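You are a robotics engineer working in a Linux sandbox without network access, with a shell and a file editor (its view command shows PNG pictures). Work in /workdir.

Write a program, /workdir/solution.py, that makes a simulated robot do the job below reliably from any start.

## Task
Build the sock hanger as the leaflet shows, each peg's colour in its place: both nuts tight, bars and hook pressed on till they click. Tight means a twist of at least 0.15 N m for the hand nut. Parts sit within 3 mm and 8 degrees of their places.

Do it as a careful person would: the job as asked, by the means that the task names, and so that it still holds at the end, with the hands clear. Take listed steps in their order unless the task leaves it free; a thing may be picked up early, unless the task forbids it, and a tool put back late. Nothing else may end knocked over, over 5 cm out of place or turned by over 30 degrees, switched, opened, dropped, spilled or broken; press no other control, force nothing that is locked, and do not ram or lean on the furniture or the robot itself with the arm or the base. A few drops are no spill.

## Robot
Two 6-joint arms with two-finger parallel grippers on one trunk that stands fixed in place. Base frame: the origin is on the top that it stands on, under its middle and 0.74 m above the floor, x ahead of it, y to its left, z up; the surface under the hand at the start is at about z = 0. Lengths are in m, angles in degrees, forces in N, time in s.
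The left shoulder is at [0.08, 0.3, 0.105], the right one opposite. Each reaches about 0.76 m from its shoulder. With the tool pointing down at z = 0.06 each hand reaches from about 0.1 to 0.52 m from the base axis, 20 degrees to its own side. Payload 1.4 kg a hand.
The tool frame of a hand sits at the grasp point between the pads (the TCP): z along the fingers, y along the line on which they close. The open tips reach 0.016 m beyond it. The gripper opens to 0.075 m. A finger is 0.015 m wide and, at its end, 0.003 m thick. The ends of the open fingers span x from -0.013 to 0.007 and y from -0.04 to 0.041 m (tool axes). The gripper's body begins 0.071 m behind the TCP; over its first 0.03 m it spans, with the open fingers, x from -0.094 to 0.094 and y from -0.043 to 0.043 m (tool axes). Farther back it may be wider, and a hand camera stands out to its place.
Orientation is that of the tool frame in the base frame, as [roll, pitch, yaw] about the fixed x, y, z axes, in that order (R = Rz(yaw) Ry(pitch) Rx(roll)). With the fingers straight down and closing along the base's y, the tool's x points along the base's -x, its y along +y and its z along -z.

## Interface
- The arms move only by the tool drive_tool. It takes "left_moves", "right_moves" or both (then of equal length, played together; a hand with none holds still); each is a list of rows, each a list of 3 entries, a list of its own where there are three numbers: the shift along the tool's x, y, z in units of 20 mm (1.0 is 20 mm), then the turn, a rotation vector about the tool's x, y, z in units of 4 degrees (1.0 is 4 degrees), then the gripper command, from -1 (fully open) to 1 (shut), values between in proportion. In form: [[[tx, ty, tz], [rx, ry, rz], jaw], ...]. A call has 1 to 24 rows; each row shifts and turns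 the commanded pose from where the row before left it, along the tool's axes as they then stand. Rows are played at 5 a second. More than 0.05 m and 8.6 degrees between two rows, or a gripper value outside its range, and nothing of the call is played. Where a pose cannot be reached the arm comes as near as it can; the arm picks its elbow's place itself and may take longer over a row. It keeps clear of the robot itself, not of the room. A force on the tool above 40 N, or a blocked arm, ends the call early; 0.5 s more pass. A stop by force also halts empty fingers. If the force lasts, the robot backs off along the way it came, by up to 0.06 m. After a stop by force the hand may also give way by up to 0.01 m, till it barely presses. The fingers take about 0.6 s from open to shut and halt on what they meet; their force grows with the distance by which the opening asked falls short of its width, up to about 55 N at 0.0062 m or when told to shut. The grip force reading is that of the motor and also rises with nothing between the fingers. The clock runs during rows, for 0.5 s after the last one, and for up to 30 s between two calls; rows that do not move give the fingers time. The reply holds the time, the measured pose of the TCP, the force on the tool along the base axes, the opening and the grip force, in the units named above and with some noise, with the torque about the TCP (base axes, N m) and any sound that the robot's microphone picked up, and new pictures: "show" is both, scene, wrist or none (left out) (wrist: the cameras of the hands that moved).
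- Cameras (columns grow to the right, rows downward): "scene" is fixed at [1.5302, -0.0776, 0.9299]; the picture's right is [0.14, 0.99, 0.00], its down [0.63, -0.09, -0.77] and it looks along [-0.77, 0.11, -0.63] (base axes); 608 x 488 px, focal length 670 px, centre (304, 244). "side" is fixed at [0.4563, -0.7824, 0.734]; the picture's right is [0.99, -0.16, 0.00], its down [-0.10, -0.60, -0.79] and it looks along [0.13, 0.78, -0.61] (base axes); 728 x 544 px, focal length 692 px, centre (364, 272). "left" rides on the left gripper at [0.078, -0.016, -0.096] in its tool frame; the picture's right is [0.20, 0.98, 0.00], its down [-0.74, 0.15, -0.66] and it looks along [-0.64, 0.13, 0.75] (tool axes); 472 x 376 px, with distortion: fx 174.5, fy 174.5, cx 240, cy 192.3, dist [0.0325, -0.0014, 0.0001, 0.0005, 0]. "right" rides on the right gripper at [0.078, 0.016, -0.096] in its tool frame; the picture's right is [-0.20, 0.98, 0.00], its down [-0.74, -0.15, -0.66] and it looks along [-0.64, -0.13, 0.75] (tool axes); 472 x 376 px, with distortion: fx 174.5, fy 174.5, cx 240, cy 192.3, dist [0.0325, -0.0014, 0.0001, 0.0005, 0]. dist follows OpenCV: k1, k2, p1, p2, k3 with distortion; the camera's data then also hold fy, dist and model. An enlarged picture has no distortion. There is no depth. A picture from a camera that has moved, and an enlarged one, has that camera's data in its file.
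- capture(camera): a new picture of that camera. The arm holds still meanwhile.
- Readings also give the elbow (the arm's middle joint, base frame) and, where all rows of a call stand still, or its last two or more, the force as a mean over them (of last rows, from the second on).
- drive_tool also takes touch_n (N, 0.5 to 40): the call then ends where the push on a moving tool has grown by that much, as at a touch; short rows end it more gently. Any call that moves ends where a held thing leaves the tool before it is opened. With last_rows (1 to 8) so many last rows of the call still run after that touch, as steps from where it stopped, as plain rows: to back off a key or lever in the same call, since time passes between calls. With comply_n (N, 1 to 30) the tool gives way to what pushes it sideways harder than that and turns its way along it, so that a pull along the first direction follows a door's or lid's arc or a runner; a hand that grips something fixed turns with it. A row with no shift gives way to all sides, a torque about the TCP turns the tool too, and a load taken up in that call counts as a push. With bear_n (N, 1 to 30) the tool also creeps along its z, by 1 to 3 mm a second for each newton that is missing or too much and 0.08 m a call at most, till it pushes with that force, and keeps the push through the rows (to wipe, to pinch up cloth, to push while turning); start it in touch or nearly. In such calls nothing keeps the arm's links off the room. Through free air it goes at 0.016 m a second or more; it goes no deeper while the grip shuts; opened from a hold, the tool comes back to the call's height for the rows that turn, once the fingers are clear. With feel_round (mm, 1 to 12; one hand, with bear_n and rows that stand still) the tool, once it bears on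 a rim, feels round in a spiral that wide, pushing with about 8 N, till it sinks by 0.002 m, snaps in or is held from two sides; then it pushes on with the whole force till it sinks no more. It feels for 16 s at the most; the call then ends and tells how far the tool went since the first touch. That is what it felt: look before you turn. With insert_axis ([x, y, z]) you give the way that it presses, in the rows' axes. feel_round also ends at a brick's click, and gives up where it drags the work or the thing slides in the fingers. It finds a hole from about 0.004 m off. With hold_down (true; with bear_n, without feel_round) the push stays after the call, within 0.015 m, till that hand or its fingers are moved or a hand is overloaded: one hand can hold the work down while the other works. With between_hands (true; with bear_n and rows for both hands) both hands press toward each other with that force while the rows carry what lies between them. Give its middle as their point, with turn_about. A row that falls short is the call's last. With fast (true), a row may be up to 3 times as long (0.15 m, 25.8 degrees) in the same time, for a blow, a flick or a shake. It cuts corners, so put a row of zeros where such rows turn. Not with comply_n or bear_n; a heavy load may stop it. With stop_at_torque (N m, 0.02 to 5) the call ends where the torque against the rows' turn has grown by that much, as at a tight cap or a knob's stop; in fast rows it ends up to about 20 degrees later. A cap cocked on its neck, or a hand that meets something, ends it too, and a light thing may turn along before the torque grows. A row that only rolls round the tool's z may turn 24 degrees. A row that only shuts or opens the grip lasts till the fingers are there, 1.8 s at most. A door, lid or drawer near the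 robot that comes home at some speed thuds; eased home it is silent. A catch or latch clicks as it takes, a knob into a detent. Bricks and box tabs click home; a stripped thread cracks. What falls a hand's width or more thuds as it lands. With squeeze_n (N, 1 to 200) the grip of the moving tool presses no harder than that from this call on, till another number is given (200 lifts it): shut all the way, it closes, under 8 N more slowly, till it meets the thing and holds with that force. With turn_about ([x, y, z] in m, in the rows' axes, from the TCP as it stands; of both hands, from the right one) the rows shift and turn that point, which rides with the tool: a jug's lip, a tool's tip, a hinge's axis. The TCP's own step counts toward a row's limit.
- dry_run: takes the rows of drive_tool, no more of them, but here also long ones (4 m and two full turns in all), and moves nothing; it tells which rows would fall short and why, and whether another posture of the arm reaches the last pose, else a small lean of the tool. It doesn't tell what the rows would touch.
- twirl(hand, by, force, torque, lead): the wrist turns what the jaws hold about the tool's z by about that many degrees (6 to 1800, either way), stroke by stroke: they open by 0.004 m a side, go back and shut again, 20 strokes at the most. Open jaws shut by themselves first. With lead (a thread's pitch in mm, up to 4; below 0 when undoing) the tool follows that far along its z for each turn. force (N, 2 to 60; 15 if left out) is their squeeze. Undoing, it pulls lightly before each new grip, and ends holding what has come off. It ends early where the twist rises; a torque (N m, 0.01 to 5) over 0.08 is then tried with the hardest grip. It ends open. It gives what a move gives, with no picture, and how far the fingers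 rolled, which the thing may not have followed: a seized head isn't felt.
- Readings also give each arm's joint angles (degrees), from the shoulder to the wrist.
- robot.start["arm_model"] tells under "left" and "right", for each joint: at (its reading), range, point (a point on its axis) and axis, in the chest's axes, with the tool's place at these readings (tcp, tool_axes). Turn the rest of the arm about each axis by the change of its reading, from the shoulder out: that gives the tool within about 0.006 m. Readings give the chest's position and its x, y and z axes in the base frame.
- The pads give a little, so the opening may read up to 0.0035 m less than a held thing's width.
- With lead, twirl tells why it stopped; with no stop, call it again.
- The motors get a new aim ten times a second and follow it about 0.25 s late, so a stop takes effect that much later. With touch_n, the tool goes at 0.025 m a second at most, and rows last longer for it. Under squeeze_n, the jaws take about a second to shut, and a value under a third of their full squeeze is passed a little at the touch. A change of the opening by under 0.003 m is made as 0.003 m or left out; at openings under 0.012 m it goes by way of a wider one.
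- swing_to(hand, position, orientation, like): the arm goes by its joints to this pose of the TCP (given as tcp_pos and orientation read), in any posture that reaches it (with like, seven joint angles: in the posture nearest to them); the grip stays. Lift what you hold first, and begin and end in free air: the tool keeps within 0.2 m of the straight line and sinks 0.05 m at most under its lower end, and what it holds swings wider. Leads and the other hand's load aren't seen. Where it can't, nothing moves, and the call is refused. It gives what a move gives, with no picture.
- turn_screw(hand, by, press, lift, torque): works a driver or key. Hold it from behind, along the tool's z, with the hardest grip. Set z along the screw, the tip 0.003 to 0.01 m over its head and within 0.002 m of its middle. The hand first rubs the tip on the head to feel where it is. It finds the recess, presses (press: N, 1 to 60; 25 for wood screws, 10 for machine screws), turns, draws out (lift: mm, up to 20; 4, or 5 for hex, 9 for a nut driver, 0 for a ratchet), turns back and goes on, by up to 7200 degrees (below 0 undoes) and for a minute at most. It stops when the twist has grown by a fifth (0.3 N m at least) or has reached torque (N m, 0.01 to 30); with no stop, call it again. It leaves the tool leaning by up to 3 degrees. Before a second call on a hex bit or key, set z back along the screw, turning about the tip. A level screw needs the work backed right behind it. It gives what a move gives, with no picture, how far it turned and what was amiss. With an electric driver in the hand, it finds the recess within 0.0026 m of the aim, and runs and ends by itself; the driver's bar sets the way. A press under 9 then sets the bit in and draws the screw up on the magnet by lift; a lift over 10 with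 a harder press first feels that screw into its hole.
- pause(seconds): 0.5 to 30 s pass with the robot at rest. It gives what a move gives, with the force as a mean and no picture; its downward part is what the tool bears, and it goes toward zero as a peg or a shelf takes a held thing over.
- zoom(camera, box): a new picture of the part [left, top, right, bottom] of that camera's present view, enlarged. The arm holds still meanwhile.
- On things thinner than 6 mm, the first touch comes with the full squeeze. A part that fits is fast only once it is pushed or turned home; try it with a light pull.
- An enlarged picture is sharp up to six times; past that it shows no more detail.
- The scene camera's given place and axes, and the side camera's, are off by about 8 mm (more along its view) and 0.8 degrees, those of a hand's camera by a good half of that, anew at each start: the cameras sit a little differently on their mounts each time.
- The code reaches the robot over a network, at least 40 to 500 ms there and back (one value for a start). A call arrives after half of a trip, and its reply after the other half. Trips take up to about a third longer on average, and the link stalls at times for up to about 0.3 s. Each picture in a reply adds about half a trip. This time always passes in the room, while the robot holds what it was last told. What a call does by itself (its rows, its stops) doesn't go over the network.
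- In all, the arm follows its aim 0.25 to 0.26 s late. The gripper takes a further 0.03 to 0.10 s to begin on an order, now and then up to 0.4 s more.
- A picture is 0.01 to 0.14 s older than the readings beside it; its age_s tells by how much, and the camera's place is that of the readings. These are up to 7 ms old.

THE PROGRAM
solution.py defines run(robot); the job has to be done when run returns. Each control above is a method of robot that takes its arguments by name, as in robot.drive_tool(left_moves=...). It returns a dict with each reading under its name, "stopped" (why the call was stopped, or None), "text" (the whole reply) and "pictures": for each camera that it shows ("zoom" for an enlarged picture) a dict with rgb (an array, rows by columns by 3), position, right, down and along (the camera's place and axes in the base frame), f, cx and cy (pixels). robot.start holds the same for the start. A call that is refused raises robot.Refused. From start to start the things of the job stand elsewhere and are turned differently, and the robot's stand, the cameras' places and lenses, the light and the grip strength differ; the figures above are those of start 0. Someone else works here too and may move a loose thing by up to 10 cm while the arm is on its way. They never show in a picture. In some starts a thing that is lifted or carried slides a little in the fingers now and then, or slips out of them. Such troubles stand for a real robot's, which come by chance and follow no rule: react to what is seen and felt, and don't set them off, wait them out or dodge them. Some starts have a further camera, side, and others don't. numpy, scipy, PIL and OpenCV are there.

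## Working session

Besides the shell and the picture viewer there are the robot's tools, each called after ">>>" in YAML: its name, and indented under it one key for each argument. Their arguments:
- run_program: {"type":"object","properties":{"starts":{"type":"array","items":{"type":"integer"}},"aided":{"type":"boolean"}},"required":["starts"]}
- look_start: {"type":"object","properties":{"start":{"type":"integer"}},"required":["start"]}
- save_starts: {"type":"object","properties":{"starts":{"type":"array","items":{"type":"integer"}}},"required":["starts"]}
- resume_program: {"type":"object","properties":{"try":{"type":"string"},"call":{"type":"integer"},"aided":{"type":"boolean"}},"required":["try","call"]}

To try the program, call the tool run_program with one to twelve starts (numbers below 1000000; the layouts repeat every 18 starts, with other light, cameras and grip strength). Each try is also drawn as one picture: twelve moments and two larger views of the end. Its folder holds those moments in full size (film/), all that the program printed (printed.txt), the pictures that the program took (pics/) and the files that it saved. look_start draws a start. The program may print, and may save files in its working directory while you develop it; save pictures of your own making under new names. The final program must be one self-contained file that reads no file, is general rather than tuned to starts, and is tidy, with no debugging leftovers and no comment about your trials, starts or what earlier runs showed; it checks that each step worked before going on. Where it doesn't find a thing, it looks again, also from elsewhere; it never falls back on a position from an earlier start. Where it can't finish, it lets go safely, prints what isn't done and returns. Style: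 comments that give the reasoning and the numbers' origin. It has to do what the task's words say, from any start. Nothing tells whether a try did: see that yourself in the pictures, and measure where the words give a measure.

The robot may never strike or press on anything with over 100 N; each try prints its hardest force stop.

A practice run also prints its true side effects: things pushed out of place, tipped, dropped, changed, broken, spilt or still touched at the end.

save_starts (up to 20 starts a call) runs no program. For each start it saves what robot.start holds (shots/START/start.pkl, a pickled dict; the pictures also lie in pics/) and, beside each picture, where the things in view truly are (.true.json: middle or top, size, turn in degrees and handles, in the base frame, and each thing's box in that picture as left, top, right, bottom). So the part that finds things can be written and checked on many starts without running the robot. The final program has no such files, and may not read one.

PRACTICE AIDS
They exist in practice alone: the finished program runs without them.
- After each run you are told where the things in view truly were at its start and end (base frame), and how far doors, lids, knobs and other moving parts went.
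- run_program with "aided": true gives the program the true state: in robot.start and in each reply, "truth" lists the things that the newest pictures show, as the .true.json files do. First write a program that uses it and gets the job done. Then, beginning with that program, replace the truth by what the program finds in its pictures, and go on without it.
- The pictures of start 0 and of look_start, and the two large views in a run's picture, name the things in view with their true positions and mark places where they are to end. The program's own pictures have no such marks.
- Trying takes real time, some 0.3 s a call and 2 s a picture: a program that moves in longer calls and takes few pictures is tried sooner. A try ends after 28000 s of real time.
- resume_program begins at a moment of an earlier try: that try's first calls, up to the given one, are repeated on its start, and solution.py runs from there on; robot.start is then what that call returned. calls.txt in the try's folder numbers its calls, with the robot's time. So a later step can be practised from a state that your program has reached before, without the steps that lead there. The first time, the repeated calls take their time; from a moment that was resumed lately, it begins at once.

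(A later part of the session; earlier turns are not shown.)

```bash
cd /workdir; cat src/75_finding.py
```

```text
# ---------------------------------------------------------------- finding things

def paint_distance(features, paint):
    """How unlike a paint each colour is, in standard deviations. Shade and sheen change the
    brightness and the saturation much, but the hue hardly at all."""
    nominal = PAINT_FEATURES[paint]
    vivid = np.linalg.norm(nominal[..., 1:], axis=-1)
    hue, off = unit(nominal[..., 1:]), features - nominal * (1, 0.8, 0.8)
    along = np.sum(off[..., 1:] * hue, -1)
    across = np.linalg.norm(off[..., 1:] - along[..., None] * hue, axis=-1)
    return np.sqrt((off[..., 0] / (0.11 + 0.28 * vivid)) ** 2 + (along / (0.05 + 0.18 * vivid)) ** 2 + (across / 0.05) ** 2)


class Clues:
    """A view at a third of its size, beside what the known things would look like in it."""

    def __init__(self, view, known=()):
        self.view, self.features = view, view.features(1.0)[1::3, 1::3]
        grid = np.stack(np.meshgrid(*(np.arange(1, size, 3) for size in view.size)), -1)
        self.rays = view.rays(grid.reshape(-1, 2))
        self.depth, self.paint = np.full(grid.shape[:2], np.inf), np.full(grid.shape[:2], -1)
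        self.explain(list(known) + view.shades)
        mat = self.paint == PAINTS.index('mat')
        if mat.mean() > 0.02:  # the mat is a neutral grey, so it shows the camera's colour cast
            self.features = self.features - np.median(self.features[mat] - PAINT_FEATURES[self.paint[mat]], 0) * np.float32([0, 1, 1])

    def explain(self, bodies):
        depth, paint = (hit.reshape(self.depth.shape) for hit in first_hits(bodies, self.view.eye.world()[:3, 3], self.rays))
        self.paint, self.depth = np.where(depth < self.depth, paint, self.paint), np.minimum(depth, self.depth)

    def seek(self, paint):
        """Rates each pixel, from -1 to 1, for showing this paint rather than what is known to be there."""
        paint = PAINTS.index(paint)
        known = np.where(self.paint < 0, 2.5, np.minimum(paint_distance(self.features, self.paint), 3))
        for ground in ('mat', 'table'):  # these shine, so they are compared with themselves, as a whole and nearby
            mask = self.paint == PAINTS.index(ground)
            if mask.any():
                blur = self.view.f / 3 * 0.02 / np.median(self.depth[mask])
                near = cv2.GaussianBlur(np.dstack([self.features, mask]) * mask[..., None], (0, 0), blur)[mask]
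                usual = np.array(np.broadcast_arrays(np.median(self.features[mask], 0), near[:, :3] / near[:, 3:]))
                known[mask] = np.minimum(np.linalg.norm(self.features[mask] - usual, axis=2).min(0) / 0.07, 3)
        self.rating = np.clip(np.maximum(known, 1.2) - np.maximum(paint_distance(self.features, paint), 1.2), -0.4, 1)
        alike = cv2.dilate((self.paint == paint).astype(np.uint8), np.ones((3, 3))) > 0
        self.rating[alike] = np.minimum(self.rating[alike], 0)
        wide = cv2.GaussianBlur(self.rating, (0, 0), self.view.f / 3 * 0.025 / np.median(self.depth[self.paint >= 0]))
        self.rating -= np.clip(2 * wide - 0.3, 0, np.maximum(self.rating, 0))  # no part is as big as a table or an arm

    def rate(self, points):
        """The rating at each point, or 0 where it can't be seen."""
        local = apply(inv(self.view.eye.world()), points).astype(np.float32)
        at = np.floor((self.view.centre + 0.5 + self.view.f * local[..., :2] / np.maximum(local[..., 2:], 0.01)) / 3).astype(int)
        inside = np.all((at >= 0) & (at < self.rating.shape[::-1]), -1)
        column, row = np.moveaxis(at * inside[..., None], -1, 0)
        return self.rating[row, column] * (inside & (np.linalg.norm(local, axis=-1) < self.depth[row, column] + 4 * MM))


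def merits(clues, Ts, points, weights=1.0):
    """How well the views agree with a thing's points, for each of a batch of its poses."""
    out = []
    for batch in np.array_split(Ts, len(Ts) // 4000 + 1):
        placed = points @ batch[:, :3, :3].transpose(0, 2, 1) + batch[:, None, :3, 3]
        out.append(sum(clue.rate(placed) for clue in clues))
    return np.mean(np.concatenate(out) * weights, 1)


def likeness(clues, Ts, name):
    """The merits of poses of a part. Its lit side tells most: in the shade, grey is as dark as the mat."""
    points, normals = CORES[name]
    lit = np.clip(Ts[:, 2, :3] @ normals.T + 0.25, 0, 1)
    return merits(clues, Ts, points, lit / lit.mean(1, keepdims=True))


def apart(places, merit, distance, most):
    """Indices of the best places, no two of them close together."""
    picks, left = [], np.argsort(-merit)
    while len(left) and len(picks) < most:
        picks.append(left[0])
        left = left[np.linalg.norm(places[left] - places[left[0]], axis=1) > distance]
    return picks


def core_points(shape, count=120):
    """Points just under the surface of a shape, and the way out from each."""
    points = np.random.default_rng(0).uniform(shape.low, shape.high, (40000, 3))
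    points = points[np.abs(shape.gap(points) + 1.2 * MM) < 0.7 * MM][:count]
    return points, unit(shape.gap(points[:, None] + 2.5 * MM * np.eye(3)) - shape.gap(points[:, None] - 2.5 * MM * np.eye(3)))


def patch(x, y, counts):
    """Points (m) of a grid over a level oblong (mm), and points 15 mm outside its rim."""
    xs, ys = (np.linspace(low + 15, high - 15, count) for (low, high), count in zip((x, y), counts))
    inside = [(a, b, 0) for a in xs for b in ys]
    outside = [(a, b, 0) for a in xs for b in (y[0] - 15, y[1] + 15)] + [(a, b, 0) for a in (x[0] - 15, x[1] + 15) for b in ys]
    return np.array(inside + outside) * MM, np.r_[np.ones(len(inside)), -np.ones(len(outside))]


PAGE = LEAFLET_BOARD @ pose(rot_z(math.pi) @ rot_x(90 * DEG))  # x to the reader's right, y up the page
SEATS = {'spine': [shift(z=SPINE_TOP * MM)],
         **dict.fromkeys(COLOURS, [shift(x * MM, k * RACK_PITCH * MM, RACK_TOP * MM) for x in RACK_ROWS for k in range(-2, 3)])}
KIT_LIST = ['spine'] + 4 * ['blue'] + 4 * ['yellow'] + 2 * ['red'] + 4 * ['bar'] + 2 * ['nut'] + ['post', 'hook']
RESTS = np.array([np.eye(3), rot_x(math.pi), rot_x(90 * DEG), rot_x(-90 * DEG), rot_y(90 * DEG), rot_y(-90 * DEG)])
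CELL = 3 * MM
CELLS = np.stack(np.meshgrid(np.arange(-0.5, 0.47, CELL), np.arange(-0.36, 0.19, CELL), [0.0], indexing='ij'), -1)[:, :, 0]
ON_MAT = np.all(np.abs(CELLS[..., :2]) < (0.37, 0.128), -1)
UNKNOWN_SHAPE = Shape([box(about(0, 740), about(0, 255), (0, SPINE_TOP + STUD_HEIGHT), 'clear', lines='none')])
# Postures with the hand off the tray and over the bare table, against which the black fingers show well.
ASIDE = {'left': [np.array([swing, -20, 95, 72, 0, 0]) * DEG for swing in (60, 40)],
         'right': [np.array([-40, -25, 75, 60, yaw, 0]) * DEG for yaw in (-15, 15)]}
CORES = {name: core_points(SHAPES[name]) for name in KIT_LIST}
EYES = [[(x, BAR_EYE), (x, -BAR_EYE), (-x, -BAR_EYE), (-x, BAR_EYE)] for x in TENONS[::-1]] + [[(SPINE_EYE, 0), (-SPINE_EYE, 0)]]
PLAN_MIDDLE, PLAN_SCALE = np.array([100.8, 44.6]), 0.364
PART_PAINTS = {'spine': 'white', 'bar': 'teal', 'nut': 'orange', 'post': 'grey', 'hook': 'white', **{c: c for c in COLOURS}}


def best_of(entries):
    return max(entries, key=lambda entry: entry[0])


def standing(shift_mm, turn_deg):
    """Covariance of the pose of a thing that stands on a level surface."""
    return spread((shift_mm, shift_mm, 0.01), (0.01, 0.01, turn_deg))


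class Finder(Cell):
    def named(self, name, parent):
        return [thing for thing in self.things if thing.name == name and thing.parent is parent]

    def kit(self):
        return [thing for thing in self.things if thing.name != 'leaflet']

    # --- looking

    def sight(self, camera, part):
        """How many points of a part's outline a fixed camera would show, enlarged."""
        width, height = 6 * camera.size
        picture = {'rgb': np.broadcast_to(0, (height, width, 3)), 'f': 6 * camera.f, 'cx': width / 2, 'cy': height / 2}
        return Outline(View(picture, camera.frame), part, self.scene(), 6).plain.sum()

    def look(self, arm, region, free=(), witness=None, pressed=False):
        """Fits the hand and the free things to its camera's view of a region, and to the view of
        the fixed camera that shows most of the `witness`: the one lacks depth, the other detail."""
        views = [self.snap(arm.camera, region)]
        if witness is not None:
            views.append(self.snap(max(self.fixed, key=lambda camera: self.sight(camera, witness)), region))
        steady = [] if pressed else self.kit()
        return self.fit(views, list(free), [thing for thing in self.things if thing in steady or set(thing.chain()) & set(free)])

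    def lookout(self, arm, point, earlier=()):
        """A pose of the hand, well clear of things, from which its camera sees a point past the
        fingers; if it can be, from another side than from the `earlier` places."""
        outward = math.atan2(*(point - arm.kin.base)[1::-1])
        best, others = (-math.inf, None), [body for body in self.scene() if body not in arm.bodies()]
        for turn, tilt, distance in itertools.product((0, -30, 30, -60, 60), (0, 15, 30, 45, 60), (0.25, 0.33, 0.42, 0.55)):
            rot = pointing(outward + turn * DEG, tilt * DEG)
            sight = rot @ rot_y(-17 * DEG)[:, 2]  # the middle of what the hand leaves free of the picture
            place = point - distance * sight
            T = pose(rot, place - rot @ arm.camera.frame.T[:3, 3])
            joints = arm.joints(T)[None]
            if arm.kin.margin(joints) < 8 * DEG:
                continue
            hidden = first_hits(others, place, unit(cube(point, 0.015) - place))[0] < distance - 0.04
            again = sum(max(0, sight @ unit(point - other)) ** 12 for other in earlier)
            merit = -8 * distance - abs(turn) / 100 - 4 * hidden.mean() - 4 * again
            if merit > best[0] and self.gaps(arm, joints, 0.03, self.other(arm).bodies(), reach=0.04).min() > 0.035:
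                best = (merit, T)
        return best

    # --- the tray and the leaflet

    def standing_places(self, clues, points, weights, most):
        """The likeliest poses of a big thing that stands on the table within the arms' reach."""
        x, y, yaw = np.reshape(np.meshgrid(np.arange(0.1, 0.8, 0.03), np.arange(-0.6, 0.7, 0.03), np.arange(0, 360, 8) * DEG), (3, -1))
        Ts = poses(turns(2, yaw), np.c_[x, y, 0 * x])
        for size in (1, 0.6, 0.3):
            best = Ts[np.argsort(-merits(clues, Ts, points, weights))[:300]]
            jitter = self.random.standard_normal((15, 300, 3)) * size
            Ts = (best @ poses(turns(2, jitter[..., 2] * 3 * DEG), jitter * (0.012, 0.012, 0))).reshape(-1, 4, 4)
        ends = np.c_[Ts[:, :2, 3], 0.2 * Ts[:, :2, 0]]
        return Ts[apart(ends, merits(clues, Ts, points, weights), 0.02, most)]

    def find_tray(self, camera):
        """The mat is a dark oblong on the light table; the holders on it tell its ends apart."""
        clues = Clues(self.snap(camera))
        clues.rating = np.clip((np.percentile(clues.features[..., 0], 85) - 0.22 - clues.features[..., 0]) / 0.1, -1, 1)
        tray, told, best = Frame(np.eye(4), standing(10, 1.5), None, SHAPES['tray'], 'tray'), camera.frame.T, (0.45, None)
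        for T in self.standing_places([clues], *patch(about(0, 740), about(0, 255), (10, 4)), 2):
            for turn in (0, math.pi):
                tray.T = T @ pose(rot_z(turn))
                support = Fit([clues.view], [tray], self.scene() + [tray], [camera.frame, tray]).solve().support()[0]
                best = best_of([best, (support, tray.T, camera.frame.T)])
                camera.frame.T = told
        say('tray', camera.name, best[0])
        return None if best[1] is None else best[1:]

    def find_leaflet(self):
        """The page is light and has print all over it."""
        clues = [Clues(self.snap(camera), self.stand) for camera in self.fixed]
        for clue in clues:
            light = clue.view.features(0.6)[..., 0]
            paper = cv2.morphologyEx(light, cv2.MORPH_CLOSE, np.ones((7, 7)))
            near = clue.view.f * 0.02 / np.linalg.norm(clue.view.eye.T[:3, 3] - self.tray.T[:3, 3])
            ink = cv2.GaussianBlur(((paper - light > 0.06) & (paper > np.percentile(light, 85) - 0.15)).astype(np.float32), (0, 0), near)
            clue.rating = np.clip(np.minimum((paper - np.percentile(light, 85) + 0.2) / 0.08, ink / 0.04 - 1), -1, 1)[1::3, 1::3]
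        points, weights = patch(about(0, LEAFLET_WIDTH), (0, LEAFLET_SLOPE), (7, 5))
        leaflet, best = Frame(np.eye(4), standing(15, 4), None, SHAPES['leaflet'], 'leaflet'), (0.55, None)
        for leaflet.T in self.standing_places(clues, apply(PAGE, points), weights, 12):
            support, count = Fit([clue.view for clue in clues], [leaflet], self.scene() + [leaflet], [leaflet]).solve().support()
            best = best_of([best, (support * min(1, count / 100), leaflet.T)])
        say('leaflet', best[0])
        return best[1]

    def pin_to_robot(self):
        """The fixed cameras' places are told to some 2 cm. The arms' feet, whose places are
        exact, show by how much they, and with them the tray, have to be shifted."""
        robot = Frame(shift(*self.tray.T[:2, 3]), standing(20, 0.8))
        feet = [Frame(inv(robot.T) @ arm.foot.T, None, robot, FOOT_SHAPE) for arm in self.arms]
        scene = self.things + feet + [body for arm in self.arms for body in arm.bodies()]
        views = [self.snap(camera, cube(self.arms[0].foot.T[:3, 3] * (1, 1, 0), (0.09, 0.15, 0.02))) for camera in self.fixed]
        fit = Fit(views, feet, scene, [robot]).solve()
        say('pin', *fit.support())
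        if fit.support()[0] > 0.35:
            for frame in [self.tray, self.leaflet] + [camera.frame for camera in self.fixed]:
                frame.T = fit.priors[0] @ inv(robot.T) @ frame.T

    def read_colours(self, camera):
        """The pegs' colours for each group of eyes, from the leaflet's view from above."""
        spots = [apply(self.leaflet.T @ PAGE, [(np.array(eye) * PLAN_SCALE + PLAN_MIDDLE + (dx, dy)).tolist() + [0]
                                               for eye in eyes for dx in (-1, 1) for dy in (-2, 2)] * np.full(3, MM))
                 for eyes in EYES]
        view = self.snap(camera, np.concatenate([cube(spot, 0.02) for spot in np.concatenate(spots)]))
        seen = [cv2.remap(view.features(0.8), view.pixels(points)[None].astype(np.float32), None, cv2.INTER_LINEAR) for points in spots]
        unlike = {order: [np.median(paint_distance(features, PAINTS.index(paint))) for features, paint in zip(seen, order)]
                  for order in itertools.permutations(COLOURS)}
        best, second = sorted(unlike, key=lambda order: sum(unlike[order]))[:2]
        say('colours', best, np.array(unlike[best]), np.array(unlike[second]))
        return best if max(unlike[best]) < 3.5 and sum(unlike[second]) > sum(unlike[best]) + 3 else None

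    # --- the parts

    def relief(self):
        """The height of what a part could lie on, over the cells of the tray's surroundings:
        once for all known things, and once without the high ones, under which a part can roll."""
        above = apply(self.tray.T, 100 * UP)
        rays = unit(apply(self.tray.T, CELLS.reshape(-1, 3)) - above)
        top = np.maximum(above[2] + rays[:, 2] * first_hits(self.things, above, rays)[0], 0).reshape(CELLS.shape[:2])
        return np.array([top, np.where(top > 0.04, MAT_TOP * MM, top)])

    def guesses(self, name, clues, area, rests):
        """Likely poses of a loose part in an area of the cells. Poses are drawn at random round the
        spots where the views agree on its colour, let down on what lies there, and the fittest breed."""
        shape, relief, to_tray, out = SHAPES[name], self.relief(), inv(self.tray.T), []

        def dropped(Ts, layer):
            skin = apply(to_tray, SKINS[name] @ Ts[:, :3, :3].transpose(0, 2, 1) + Ts[:, None, :3, 3])
            cell = np.clip(np.rint((skin - CELLS[0, 0])[..., :2] / CELL).astype(int), 0, np.array(CELLS.shape[:2]) - 1)
            Ts[:, 2, 3] += np.max(relief[layer, cell[..., 0], cell[..., 1]] - skin[..., 2], 1) + shape.r.max()
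            return Ts

        def drawn(seed, count):
            rot = turns(2, self.random.uniform(0, 2 * math.pi, count)) @ self.random.choice(rests, count)
            at_seed = np.einsum('nij,nj->ni', rot, self.random.choice(CORES[name][0], count))
            return dropped(poses(rot, spots[seed] - at_seed + self.random.normal(0, 3 * MM, (count, 3))), layers[seed])

        heights = np.arange(6 * MM, max(shape.high[2] - shape.low[2], 0.02), 0.01)
        some = area & np.all(np.indices(area.shape) % 2, 0)
        spots = CELLS[some] + UP * (relief[:, None, some, None] + heights[:, None, None])
        layers, spots = np.repeat((0, 1), spots[0].size // 3), apply(self.tray.T, spots.reshape(-1, 3))
        merit = merits(clues, poses(np.eye(3), spots), cube(np.zeros(3), 3 * MM)[[0, 3, 5, 6]]) + 0.01 * layers
        seeds = apart(spots, merit, 0.02, 30)
        promise = np.array([likeness(clues, drawn(seed, 250), name).max() for seed in seeds])
        for seed in np.array(seeds)[apart(spots[seeds], promise, max(0.025, 0.5 * shape.radius), 5)]:
            Ts = drawn(seed, 1500)
            for size in 0.7 ** np.arange(6):
                best = Ts[np.argsort(-likeness(clues, Ts, name))[:40]]
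                steps = self.random.normal(0, size * 4 * MM, (8, 40, 3))
                rot = turns(2, 2 * steps[..., 2] / shape.radius) @ best[:, :3, :3]
                young = poses(rot, best[:, :3, 3] + (best[:, :3, :3] - rot) @ shape.middle + steps)
                Ts = np.r_[best, dropped(young.reshape(-1, 4, 4), layers[seed])]
                if size > 0.6:
                    out += list(Ts[apart(Ts[:, :3, :3].reshape(-1, 9), likeness(clues, Ts, name), 1.5, 3)[1:]])
            out.append(Ts[np.argmax(likeness(clues, Ts, name))])
        return np.reshape(out, (-1, 4, 4))

    def proof(self, part, clues):
        """Fits a part to the views' edges, and rates it by these and by its colour."""
        fit = Fit([clue.view for clue in clues], [part], self.things + self.stand + [part], [part]).solve()
        support, count = fit.support()
        return support * count / (count + 15) + 0.3 * min(1.0, likeness(clues, part.T[None], part.name)[0])

    def likeliest(self, name, clues, near=np.zeros(3), reach=math.inf, enough=0.85, seats=()):
        """The rating and pose of the part of this kind that the views show best among what is not yet known.
        A true pose rates about 1 and a false one about 0.5. Of poses that fit about as well, the plainest
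        wins: in a seat, upright, level, askew."""
        for clue in clues:
            clue.seek(PART_PAINTS[name])
        part, found = Frame(np.eye(4), spread(0.4, 0.5), None, SHAPES[name], name), [(0.0, None)]
        seats = np.array(list(seats) + [self.tray.T @ seat for seat in SEATS.get(name, ())])
        if len(seats):
            part.T = seat = seats[np.argmax(likeness(clues, seats, name))]
            found.append((self.proof(part, clues) + 0.15, seat))
        around = np.linalg.norm(apply(self.tray.T, CELLS)[..., :2] - near[:2], axis=2) < reach
        turn = 3 * MM / part.shape.radius / DEG
        for area, upright in itertools.product((around & ON_MAT, around & ~ON_MAT), (True, False)):
            if area.sum() < 20 or best_of(found)[0] > enough:
                continue
            # A bar's two faces look alike, so it is never taken to lie on its back.
            Ts, level = self.guesses(name, clues, area, RESTS[:1] if upright else RESTS[1 + (name == 'bar'):]), []
            for part.T in Ts[np.argsort(-likeness(clues, Ts, name))[:10]]:
                axes = block_diag(part.T[:3, :3], part.T[:3, :3])
                part.cov = axes.T @ standing(2.5, turn) @ axes
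                level.append((self.proof(part, clues) + 0.06 + 0.06 * upright, part.T))
            found += level
            part.cov = spread(2.5, 1.5 * turn)
            for _, part.T in sorted(level, key=lambda entry: -entry[0])[:4 * (best_of(found)[0] < enough)]:
                found.append((self.proof(part, clues), part.T))
        self.debug = found[1:]
        say('locate', name, round(best_of(found)[0], 2), None if len(found) == 1 else pose_step(self.tray.world(), best_of(found)[1]) * MMD)
        return best_of(found)

    def locate(self, name, clues, least, **limits):
        rating, T = self.likeliest(name, clues, **limits)
        if rating < least:
            return None
        part = self.add(name, inv(self.tray.T) @ T, self.tray)
        for clue in clues:
            clue.explain([part])
        return part

    def keepsake(self, view):
        """Clues from a view, which stay true when the arms move on."""
        view.eye = Frame(view.eye.world())
        view.shades = [Frame(body.world(), shape=body.shape) for arm in self.arms for body in arm.bodies()]
        return Clues(view, self.things + self.stand)

    def fixed_clues(self, regions):
        clues = []
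        for camera in self.fixed:
            views = [self.snap(camera, region) for region in regions]
            self.fit(views, [], self.kit()).keep()
            clues += [self.keepsake(view) for view in views]
        return clues

    def hand_clues(self, arms, point, size, earlier=()):
        """Takes a hand to where it overlooks a point; what it sees of known things also calibrates it."""
        places = [clue.view.eye.T[:3, 3] for clue in earlier]
        _, T, arm = best_of([(*self.lookout(arm, point, places), arm) for arm in arms])
        if T is None:
            return []
        self.rest(self.other(arm))
        self.travel(arm, T, 0.03)
        views = [self.snap(arm.camera), self.snap(arm.camera, cube(point, (size, size, 0.04)))]
        self.fit(views, [], self.kit()).keep()
        return [self.keepsake(views[1])]

    def find_furniture(self):
        """Finds the tray and the leaflet, and brings the fixed cameras into one frame with the tray."""
        seen = {camera: self.find_tray(camera) for camera in self.fixed}
        seen = {camera: result for camera, result in seen.items() if result}
        if not seen:
            return False
        self.things, self.fixed = [], list(seen)
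        self.tray = self.add('tray', seen[self.fixed[0]][0])
        for camera, (tray, eye) in seen.items():
            camera.frame.T, camera.frame.cov = self.tray.T @ inv(tray) @ eye, spread((3, 3, 8), 0.3)
        leaflet = self.find_leaflet()
        if leaflet is not None:
            self.leaflet = self.add('leaflet', leaflet)
        return leaflet is not None

    def survey(self):
        """Finds everything, and calibrates the hand cameras and the left arm on the way."""
        left, right = self.arms
        for attempt in range(3):
            if self.find_furniture():
                break
            left.slide(shift(-0.03, 0, 0.04) @ left.hand.T)
        else:
            raise Trouble('the tray and the leaflet are not both to be seen')
        self.pin_to_robot()

        # Till the parts are found, the arms keep out of the whole space that they could fill.
        self.stand.append(Frame(np.eye(4), None, self.tray, UNKNOWN_SHAPE))
        left.slide(shift(z=0.04) @ left.hand.T)
        right.slide(shift(0, -0.01, 0.03) @ right.hand.T)
        for arm, postures in ((right, [self.HOME['right']]), (left, [])):
            if not any(self.travel(arm, posture) or self.find_mount(arm) for posture in postures + ASIDE[arm.side]):
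                raise Trouble(f'the {arm.side} camera does not show its fingers')

        on_tray = lambda x: apply(self.tray.T, (x, 0, 0.04))
        clues = self.fixed_clues([apply(self.tray.T, cube((x, 0, 0.05), (0.2, 0.14, 0.05))) for x in (-0.2, 0.2)])
        missing = [name for name in KIT_LIST if name not in SEATS or not self.locate(name, clues, 0.85, reach=0)]
        for least, spots in ((0.85, (-0.3, 0.05)), (0.85, (-0.33,)), (0.82, (-0.1, -0.3)), (0.78, (0.2, -0.33))):
            for x in spots if missing else ():
                clues += self.hand_clues([left], on_tray(x), 0.13, clues)
            missing = [name for name in missing if not self.locate(name, clues, least)]
        self.stand.pop()
        if missing:
            raise Trouble('not found: ' + ', '.join(missing))
        self.spine = self.named('spine', self.tray)[0]

    def refind(self, part, seats):
        """Seeks a part that has slipped or been moved, in ever wider circles round where it last was."""
        self.things.remove(part)
        clues, last = [], part.world()[:3, 3] * (1, 1, 0) + 0.05 * UP
        for least, size in ((0.85, 0.14), (0.75, 0.14), (0.7, 0.25), (0.62, 0.45)):
            limits = dict(near=last, reach=1.4 * size, enough=1.1, seats=seats)
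            clues += self.fixed_clues([cube(last, (size, size, 0.05))])
            rating, T = self.likeliest(part.name, clues, **limits)
            spot = (apply(T, part.shape.middle), part.shape.radius + 0.04) if rating > 0.65 else (last, size)
            clues += self.hand_clues(self.arms, *spot, clues)
            found = self.locate(part.name, clues, least, **limits)
            if found:
                return found
        raise Trouble(f'the {part.name} is not to be found')
```

```bash
cd /workdir; cat src/80_handling.py
```

```text
# ---------------------------------------------------------------- taking and placing

class Hold:
    """A way to hold a part, in the part's frame: the tool's pose once the jaws are shut (T), while
    they are open (reach) and before it goes in (hover), and the part's width there."""

    def __init__(self, T, width, cost=0.0, reach=None, hover=None):
        self.T, self.width, self.cost = T, width, cost
        self.reach = T if reach is None else reach
        self.hover = shift(z=0.022) @ self.reach @ shift(z=-0.008) if hover is None else hover
        self.opening = max(width + 14 * MM, 0.02)


def fingertip(point, heading, tilt):
    """The tool's pose that has the fingers' lowest corner at this point (mm)."""
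    return pose(pointing(heading * DEG, tilt * DEG), point * MM) @ shift(-6 * MM, 0, -TIP * MM)


def grasp(point, heading, tilt):
    """Steep fingers cover more of a part when their corner lies back a little, flat ones when it lies ahead."""
    return fingertip(point + rot_z(heading * DEG)[:, 0] * 0.2 * (tilt - 45), heading, tilt)


def places(x, y, z, turns=(0, 180)):
    return [pose(rot_z(turn * DEG), np.array([x, y, z]) * MM) for turn in turns]


def holds(point, width, headings, cost=0.0, askew=(0,)):
    """Holds at a point of a part. Coming a little askew adds to the reach; the jaws then turn the part."""
    return [Hold(grasp(point, h, t), width * MM, cost + 0.03 * abs(t - 35) + 0.15 * abs(a), grasp(point, h + a, t))
            for h in headings for a in askew for t in range(11, 72, 3)]


def leaflet_holds():
    """Holds on the board's top edge, with the fingers slanting along it."""
    out = []
    for tilt in range(56, 76, 3):
        for x in range(-40, 41, 10):
            T = pose(pointing(0, tilt * DEG), np.array([x, -BOARD / 2, LEAFLET_SLOPE - 12]) * MM)
            hover = shift(0, -0.003, 0.03) @ T @ pose(rot_y(-5 * DEG) @ rot_z(-12 * DEG))
            out.append(Hold(LEAFLET_BOARD @ T, BOARD * MM, 0.02 * abs(x) + 0.02 * tilt, hover=LEAFLET_BOARD @ hover))
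            out[-1].opening = 0.045
    return out


def bar_holds():
    """Beside the hub, so that the fingers stay clear of the spine, or by an eye where the arm is too short for that."""
    return [hold for side in (-1, 1) for y, width in ((26, 12.9), (37, 12.9), (48, 12.9), (85, 19.7))
            for hold in holds(np.array([0, side * y, 2]), width, [-side * 90], y / 60, (0, -3, 3, -6, 6))]


def peg_holds():
    point = np.array([0, 0, 2])
    return holds(point, 13.7, (-90, 90), askew=(0, -5, 5)) + holds(point, 23.6, (0, 180), askew=(0, -5, 5))


def round_holds(floor, width, headings=range(0, 360, 10)):
    return holds(np.array([0, 0, floor]), width, headings)


HOLDS = {'bar': bar_holds(), 'post': round_holds(22, 15), 'nut': round_holds(8, 22), 'leaflet': leaflet_holds(),
         'hook': round_holds(4, 22, [h + turn for h in (0, 180) for turn in range(-30, 31, 10)]),
         **dict.fromkeys(COLOURS, peg_holds())}


PRESS_HOLDS = {'bar': [Hold(grasp(np.array([0, 0, 5]), heading, tilt), 17 * MM, 0.12 * abs(tilt))
                       for heading in (-90, 90) for tilt in range(-12, 66, 3)], 'hook': HOLDS['hook']}
NUT_OPENING = 0.034
APPROACH = 15 * MM
PROUD = {'bar': 7, 'nut': 10, 'hook': 9}  # mm; how far above its place a part may sit before it is driven home
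FAIR_COST = dict.fromkeys(COLOURS, 30)  # a dearer way is compared with ways that change the grip


def spine_doubt(part=None):
    """The spine has little play in its cradle, but the weight of one peg rolls it by up to 6 degrees."""
    if part is not None and part.name in COLOURS:
        return spread((0.5, 0.7, 0.7), (2.5, 0.15, 0.1))
    return spread((0.5, 0.3, 0.4), (0.4, 0.15, 0.1))


class Push:
    """An arm that pushes what it grips straight down, at a point, and turns it back if it sits askew."""

    SINKING = 8 * MM  # the foam tray mostly gives way by this much at about 3 N, and then is firm
    WIND = 20 * DEG  # a joint that is aimed 23 degrees past its place counts as blocked

    def __init__(self, arm, point, askew):
        self.arm, self.start, self.point = arm, shift(*point), apply(inv(arm.hand.T), point)
        self.tool, self.force, self.snapped = pose(rot_z(-askew)) @ inv(self.start) @ arm.hand.T, 0.0, False
        arm.bear(UP, self.point)
        self.most = min(28, self.WIND / np.abs(arm.outer_torques(arm.q) / arm.STIFFNESS).max())
        arm.bear()

    def sunk(self):
        return self.start[2, 3] - apply(self.arm.hand.T, self.point)[2]

    def to(self, force, rock=(0, 0, 0)):
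        arm = self.arm
        sinking = np.clip(self.sunk(), 0, 2 * self.SINKING) if self.force > 3 < force else min(force / 4, 1) * self.SINKING
        self.force = min(force, self.most)
        arm.bear(self.force * UP, self.point)
        reply = arm.nudge(shift(z=-sinking) @ self.start @ pose(rot_exp(rock)) @ self.tool, free=False)
        self.snapped |= 'snap' in reply.get('heard', '')
        say('  push', arm.side, round(self.force, 1), (apply(arm.hand.T, self.point) - self.start[:3, 3]) @ KIT[:3, :3] * 1e3, rot_log((arm.hand.T @ inv(self.tool))[:3, :3]) @ KIT[:3, :3] / DEG, arm.force, (arm.aim - arm.q) / DEG if arm.aim is not None else None)
        if reply['stopped']:
            raise Trouble(f'the {arm.side} arm was stopped while pressing')

    def home(self, fast):
        """The least twist on a push fit makes it bind, so the hand rocks round as the force grows."""
        for step in range(24):
            if not self.snapped and not fast:
                self.to(min(7 + 3 * step, 11 + step), rot_z(2.4 * step)[:, 0] * 2 * DEG)
        while self.force > 4:
            self.to(max(4, self.force - 8))


class Station:
    """A pose of a part on a base frame, where it can be taken or left. It goes in straight down,
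    first meets the base `entry` above that pose, and is let go `drop` above it."""

    def __init__(self, base, goal, entry=0.0, drop=0.0, cost=0.0, part=None):
        self.base, self.goal, self.entry, self.drop, self.cost, self.part = base, goal, entry, drop, cost, part
        self.rise = entry - drop + APPROACH

    def world(self):
        return self.base.world() @ shift(z=self.drop) @ self.goal


def station_of(part):
    """A peg hangs deep in its slot, and whatever is up on the spine may sit on a stud."""
    T = part.world()
    deep = PEG_LENGTH - 7 if part.name in COLOURS and lean_of(T) < 45 * DEG else 15 * (T[2, 3] > 0.08 or part.name == 'leaflet')
    return Station(part.parent, part.T, deep * MM, part=part)


class Handling(Finder):
    # --- planning

    def strain(self, arm, tools):
        """A cost for working at the first of some poses and passing the others, in batches. It grows
        near a joint's stop, and as the elbow straightens, where the hand's height scatters most."""
        joints = arm.joints(tools)
        margins = np.maximum(arm.kin.margin(joints), 1e-9)
        margin = np.minimum(margins[..., 0], margins.min(-1) + 4 * DEG)
        cost = (6 * DEG / margin) ** 2 + (40 * DEG / (joints[..., 0, 2] - FOREARM_BEND)) ** 2
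        return np.where(margins.min(-1) > 1e-9, cost, np.inf)

    def full_strain(self, arm, station, hold, moved):
        """The same for one hold at one station, with a cost for coming near things."""
        T = station.world()
        tool = T @ (hold.reach if station.part else hold.T)
        tools = np.array([tool, T @ hold.hover, shift(z=station.rise) @ tool])
        cost = self.strain(arm, tools)
        if cost == math.inf or (station.part and station.part.shape.gap(apply(hold.T, arm.palm_skin)).min() < 2 * MM):
            return math.inf
        ignore = ([station.part] if station.part else moved) + self.other(arm).bodies()
        gap = self.gaps(arm, arm.joints(tools), hold.opening, ignore, reach=0.012).min()
        return cost + (4 * MM / gap) ** 2 if gap > 0 else math.inf

    def plan(self, parts, ends, arms, holds, relays=()):
        """The cheapest way to bring one of the parts to one of the ends by one of the arms, with up to two
        changes of grip at the relays. Returns its cost and its first leg: arm, start, hold and end.
        Gaps take long to work out, so this is done only along the way that looks best so far."""
        stations = [station_of(part) for part in parts] + ends + list(relays)
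        kinds = np.repeat([0, 1, 2], [len(parts), len(ends), len(relays)])
        grips = list(itertools.product(self.arms, holds))
        Ts = np.array([station.world() for station in stations])[:, None]
        tools = np.where(kinds[:, None, None, None], Ts @ [hold.T for hold in holds], Ts @ [hold.reach for hold in holds])
        cost = np.hstack([self.strain(arm, tools[:, :, None]) + np.where((kinds != 1) | (arm in arms), 0.1, np.inf)[:, None]
                          for arm in self.arms]).astype(np.float32)
        of_station, of_grip = (np.array(costs, np.float32) for costs in ([s.cost for s in stations], [h.cost for _, h in grips]))
        sure = set()
        while len(sure) < 4000:
            to_go, legs = np.where(kinds == 1, of_station, np.inf), []
            for _ in range(3 if len(relays) else 1):
                leaving = cost + to_go[:, None]
                taking = cost + (leaving.min(0) + of_grip)
                legs.append((taking.min(1), taking.argmin(1), leaving.argmin(0)))
                to_go = np.where(kinds == 2, legs[-1][0] + of_station, np.inf)
            total, last, at = min((leg[0][i], count, i) for count, leg in enumerate(legs) for i in range(len(parts)))
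            if total == math.inf:
                break
            way = []
            for _, grip, end in legs[last::-1]:
                way += [(at, grip[at]), (end[grip[at]], grip[at])]
                at = way[-1][0]
            if sure.issuperset(way):
                arm, hold = grips[way[0][1]]
                say('plan', parts[0].name, round(total, 1), len(sure), [(grips[g][0].side, (pose_step(self.tray.T, stations[i].world())[:3] * 1e3).round().tolist(), tilt(inv(KIT) @ stations[i].world() @ grips[g][1].T)[:2]) for i, g in way])
                return total, arm, stations[way[0][0]], hold, stations[way[1][0]]
            for i, grip in set(way) - sure:
                cost[i, grip] = self.full_strain(grips[grip][0], stations[i], grips[grip][1], parts * (len(parts) == 1))
            sure.update(way)
        return (math.inf,)

    def relays(self, name):
        """Free places where a part can be left for another grip: a rack's slot, or anywhere on the mat."""
        if name in COLOURS:
            taken = [thing.T[:3, 3] for thing in self.things if thing.parent is self.tray]
            return [Station(self.tray, seat @ turn, PEG_LENGTH * MM, 4 * MM, 6) for seat in SEATS[name] for turn in places(0, 0, 0)
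                    if np.linalg.norm(taken - seat[:3, 3], axis=1).min() > 0.02]
        Ts = np.array([T for x in range(-340, 341, 40) for y in range(-100, 101, 40) for T in places(x, y, MAT_TOP, range(0, 360, 30))])
        points = (SKINS[name] * (1, 1, 0) + 0.02 * UP) @ Ts[:, :3, :3].transpose(0, 2, 1) + Ts[:, None, :3, 3]
        gap = np.min([thing.shape.gap(apply(inv(thing.world()) @ self.tray.T, points)).min(1) for thing in self.things], 0)
        return [Station(self.tray, T, cost=2.5) for T in Ts[(gap > 0.015) & np.all(np.abs(points[..., :2]) < (0.365, 0.122), (1, 2))]]

    # --- taking

    def attach(self, arm, part, hold):
        """The pads centre the part and square it up; along their faces it stays as it lay."""
        miss = pose_step(part.world() @ hold.reach, arm.hand.T) * (1, 0, 1, 0, 1, 0)
        part.T, part.parent, arm.load, arm.held = inv(step_pose(hold.T, miss)), arm.hand, part, arm.width

    def detach(self, arm, parent):
        part, arm.load = arm.load, None
        part.T, part.parent = inv(parent.world()) @ part.world(), parent
        arm.bear()

    def carrying(self, arm, T):
        """The tool's pose that has the load at T."""
        return T @ inv(arm.load.T)

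    def grip(self, arm, part, hold):
        self.travel(arm, part.world() @ hold.hover, hold.opening)
        region = cube((part.world() @ hold.T)[:3, 3], 0.06)
        loose = part if part.parent is self.tray else self.spine
        level = lean_of(part.T) < 0.5 * DEG
        loose.cov = spine_doubt() if loose is not part else spread((2, 2, 0.5), (0.3, 0.3, 1.5)) if level else spread(2, 3)
        fit = self.look(arm, region, [loose], None if level or loose is not part else part)
        if not fit.shows(part):
            fit.undo()
            raise Trouble(f'the {part.name} is not where it was')
        fit.keep()
        T = part.world() @ hold.reach
        arm.slide(shift(z=5 * MM) @ T)
        self.look(arm, region).keep()
        arm.settle(T)
        say('  grip', (arm.hand.T - T)[:3, 3] @ KIT[:3, :3] * 1e3)
        arm.set_jaws(0, 200)
        if not -4.2 * MM < arm.width - hold.width < 3 * MM:  # the pads give by up to 3.5 mm
            raise Trouble(f'the jaws did not close on the {part.name}')

    def take(self, arm, start, hold):
        self.grip(arm, start.part, hold)
        self.attach(arm, start.part, hold)
        arm.slide(shift(z=start.rise) @ arm.hand.T)

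    # --- placing

    def watch(self, arm, base, point, doubt=1.0, pressed=False):
        """Finds the load in the hand, and the hand against what is to take it."""
        part, holders = arm.load, base.chain()[:-2]
        base.cov = spread(0.2, (0.1, 0.1, 0.25))
        self.spine.cov = spine_doubt(part) + pressed * spread((0, 0, 1.4), (1, 0.25, 0))
        self.tray.cov = spread((0.2, 0.2, 1.4), 0.05)
        axes = block_diag(part.T[:3, :3], part.T[:3, :3])
        slid = axes.T @ spread((5, 0.5, 5), (1, 9, 1)) @ axes  # it can slide and turn along the pads
        for part.cov in (spread(doubt, doubt), slid + spread(1, 1)):
            fit = self.look(arm, cube(point, 0.045), [part] + (holders or [self.tray] * pressed), part, pressed)
            if fit.shows(part, 0.6):
                return fit
            fit.undo()
        raise Trouble(f'the {part.name} is not seen in the hand')

    def enter(self, arm, end):
        """Lowers the load a little way into its place. Each move scatters by about as much as the
        parts have play, so it may take some tries. The arm is so soft that a miss does no harm,
        and a look shows by how much it missed."""
        part, base, aside = arm.load, end.base, np.zeros(2)
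        tip = -PEG_LENGTH * MM * UP * (part.name in COLOURS)

        def over(height):
            return self.carrying(arm, base.world() @ shift(*aside, end.entry + height) @ end.goal)

        def stands():
            return apply(inv(base.world()) @ part.world(), tip) - apply(end.goal, tip) - end.entry * UP

        mouth = apply(base.world() @ end.goal, 0.5 * end.entry * UP)
        self.travel(arm, over(APPROACH))
        self.watch(arm, base, mouth, 2.5).keep()
        if end.entry == 0:
            return arm.slide(over(-MM), 0.3, free=False)
        for attempt in range(16):
            arm.nudge(over(7 * MM))
            if attempt % 4 == 0 or part.name in COLOURS:
                self.watch(arm, base, mouth).keep()
            say('  over', stands() * 1e3, 'aside', aside * 1e3, 'roll', round(rot_log(self.spine.T[:3, :3])[0] / DEG, 1))
            arm.nudge(over(-6 * MM), free=False)
            read = stands()
            fit = self.watch(arm, base, mouth, pressed=True)
            seen, rot = stands(), pose_step(base.world() @ end.goal, part.world())[3:]
            say('  peck', read * 1e3, 'seen', seen * 1e3, rot / DEG, 'base', pose_step(fit.priors[-1], fit.free[-1].T) * MMD)
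            fit.undo()
            if seen[2] < -1.8 * MM:
                break
            aside -= np.clip(seen[:2], -3 * MM, 3 * MM) * max(0.6 - 0.1 * attempt, 0.3)
        else:
            raise Trouble(f'the {part.name} did not go in')
        if end.entry - end.drop > 9 * MM:
            arm.slide(self.carrying(arm, end.world()), 0.3, free=False)
            say('  down', pose_step(base.world() @ end.goal, part.world()) * MMD, arm.force)

    def leave(self, arm, hold, end):
        part = arm.load
        self.enter(arm, end)
        back = arm.hand.T @ inv(hold.T) @ hold.hover
        self.detach(arm, end.base)
        arm.set_jaws(hold.opening)
        part.T = end.goal.copy()
        arm.slide(back)
        self.check(arm, part)

    def check(self, arm, part):
        """Looks whether a part that was just let go sits about where it is thought to."""
        loose = [self.spine] if self.spine in part.chain() else []
        part.cov, self.spine.cov = spread((1, 1, 4), 1.5) if loose else standing(1.5, 2), spine_doubt(part)
        fit = self.look(arm, cube(apply(part.world(), part.shape.middle), 0.06), [part] + loose, part)
        say(part.name, pose_step(fit.priors[-1 - len(loose)], part.T) * MMD, 'spine', pose_step(shift(z=.088), self.spine.T) * MMD)
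        if not fit.shows(part):
            fit.undo()
            raise Trouble(f'the {part.name} is not where it was left')
        fit.keep()

    def sits(self, part, end):
        """Whether a part is at an end: nuts and push fits stay up on their mates till they are driven home."""
        miss = pose_step(end.base.world() @ end.goal, part.world())
        if part.name == 'nut':
            miss[3:] = lean_of(inv(end.base.world()) @ part.world()), 0, 0
        slack = 3 * MM if end.entry else 8 * MM
        return np.hypot(*miss[:2]) < slack and -4 * MM < miss[2] < PROUD.get(part.name, 3) * MM and np.linalg.norm(miss[3:]) < 8 * DEG

    def back_off(self, arm, opening):
        arm.bear()
        arm.set_jaws(max(opening, arm.width))
        with contextlib.suppress(Trouble):
            arm.slide(shift(z=0.022) @ arm.hand.T @ shift(z=-0.008))

    def recover(self, arm, hold, start, ends):
        """After a mishap the part is put back if it is still held, and else sought. Returns it."""
        part = start.part
        if arm.load is not None:
            try:
                arm.slide(shift(z=0.015) @ arm.hand.T, 0.3)
                self.leave(arm, hold, Station(start.base, start.goal, start.entry, 4 * MM * (start.entry > 0)))
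                return part
            except Trouble as trouble:
                print(trouble)
        if arm.load is not None:
            raise Trouble(f'the {part.name} can neither be placed nor put back')
        self.back_off(arm, hold.opening)
        return self.refind(part, [end.base.world() @ end.goal for end in ends])

    def bring(self, parts, ends, arms=None):
        """Brings one of the parts to one of the ends, whatever goes wrong on the way, and returns it."""
        name, arms = parts[0].name, arms or self.arms
        for _ in range(10):
            way = self.plan(parts, ends, arms, HOLDS[name])
            if way[0] > FAIR_COST.get(name, 8):
                way = self.plan(parts, ends, arms, HOLDS[name], self.relays(name))
            if len(way) == 1:
                raise Trouble(f'neither arm can take the {name} to its place')
            _, arm, start, hold, end = way
            part = start.part
            try:
                self.rest(self.other(arm))
                self.take(arm, start, hold)
                self.leave(arm, hold, end)
            except Trouble as trouble:
                print(trouble)
                say('TROUBLE', trouble)
                part = self.recover(arm, hold, start, ends)
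            for end in ends:
                if self.sits(part, end):
                    part.T, part.parent = inv(end.base.world()) @ part.world(), end.base
                    return part
            parts = [part]
        raise Trouble(f'the {name} did not get to its place')

    # --- pressing

    def press(self, team):
        """Each arm of a team pushes its part home till it snaps; meanwhile the other one bears down
        a little as a counterweight."""
        pushes, holds = {}, {}
        for arm in self.arms:
            if arm not in team:
                self.rest(arm)
        for arm, part in team.items():
            way = self.plan([part], [Station(part.parent, part.T)], [arm], PRESS_HOLDS[part.name])
            if len(way) == 1:
                raise Trouble(f'the {arm.side} arm can\'t get at the {part.name} to press it')
            holds[arm] = way[3]
        try:
            for arm, part in team.items():
                self.grip(arm, part, holds[arm])
                pushes[part] = Push(arm, apply(part.world(), 0.005 * UP), wrap(yaw_of(part.T), math.pi))
            for force in (1.5, 4):
                for push in pushes.values():
                    push.to(force)
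            for part, push in pushes.items():
                push.home(part in self.fast)
            for force in (1.5, 0):
                for push in pushes.values():
                    push.to(force)
        finally:
            self.fast |= {part for part, push in pushes.items() if push.snapped}
            for arm in team:
                arm.bear()
                arm.set_jaws(holds[arm].opening)
            for arm in team:
                self.back_off(arm, holds[arm].opening)

    # --- turning

    def stroke(self, arm, stud):
        """The longest clockwise stroke round a nut, as tool poses about the foot of its stud.
        The wrist can't stand upright this far out, so the slanting hand has to swing round the stud."""
        headings = math.degrees(math.atan2(*(stud - arm.kin.base)[1::-1])) + np.arange(90, -91, -3)
        best = []
        for tilt in range(35, 61, 5):
            tools = np.array([grasp(np.array([0, 0, PLATE + 11]), heading, tilt) for heading in headings])
            joints = arm.joints(shift(*stud) @ tools)
            free = (arm.kin.margin(joints) > 5 * DEG) & (joints[:, 2] - FOREARM_BEND > 28 * DEG)
            if free.any():
                free[free] = self.gaps(arm, joints[free], NUT_OPENING, self.other(arm).bodies(), reach=0.012).min(1) > 4 * MM
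            for run in np.split(np.arange(len(tools)), np.nonzero(np.diff(free))[0] + 1):
                if free[run[0]] and len(run) > len(best) + 1:
                    best = tools[run]
        return best

    def turn(self, arm, tools, squeeze, pace, **options):
        """One stroke: grips, turns, opens and swings back. Returns how far it turned, and whether it was stopped."""
        arm.settle(tools[0], 2.5 * MM, 3)
        arm.set_jaws(0, squeeze)
        if abs(arm.width - 0.0205) > 2.5 * MM:
            arm.set_jaws(NUT_OPENING)
            raise Trouble('the jaws did not close on the nut')
        start = arm.hand.T
        arm.bear(1.2 * UP)  # else the scatter in height could lift the light hanger off its cradle
        reply = arm.follow(arm.joints(tools), pace, free=False, **options)
        turned = -yaw_of(arm.hand.T @ inv(start))
        say('  turn', squeeze, round(turned / DEG), arm.width, arm.torque, reply['stopped'], [k for k in reply if k.startswith('stop')])
        arm.bear()
        arm.set_jaws(NUT_OPENING)
        arm.follow(arm.joints(tools[:max(2, round(turned / (3 * DEG)) + 1)][::-1]), 1.25)
        return turned, reply['stopped']
```

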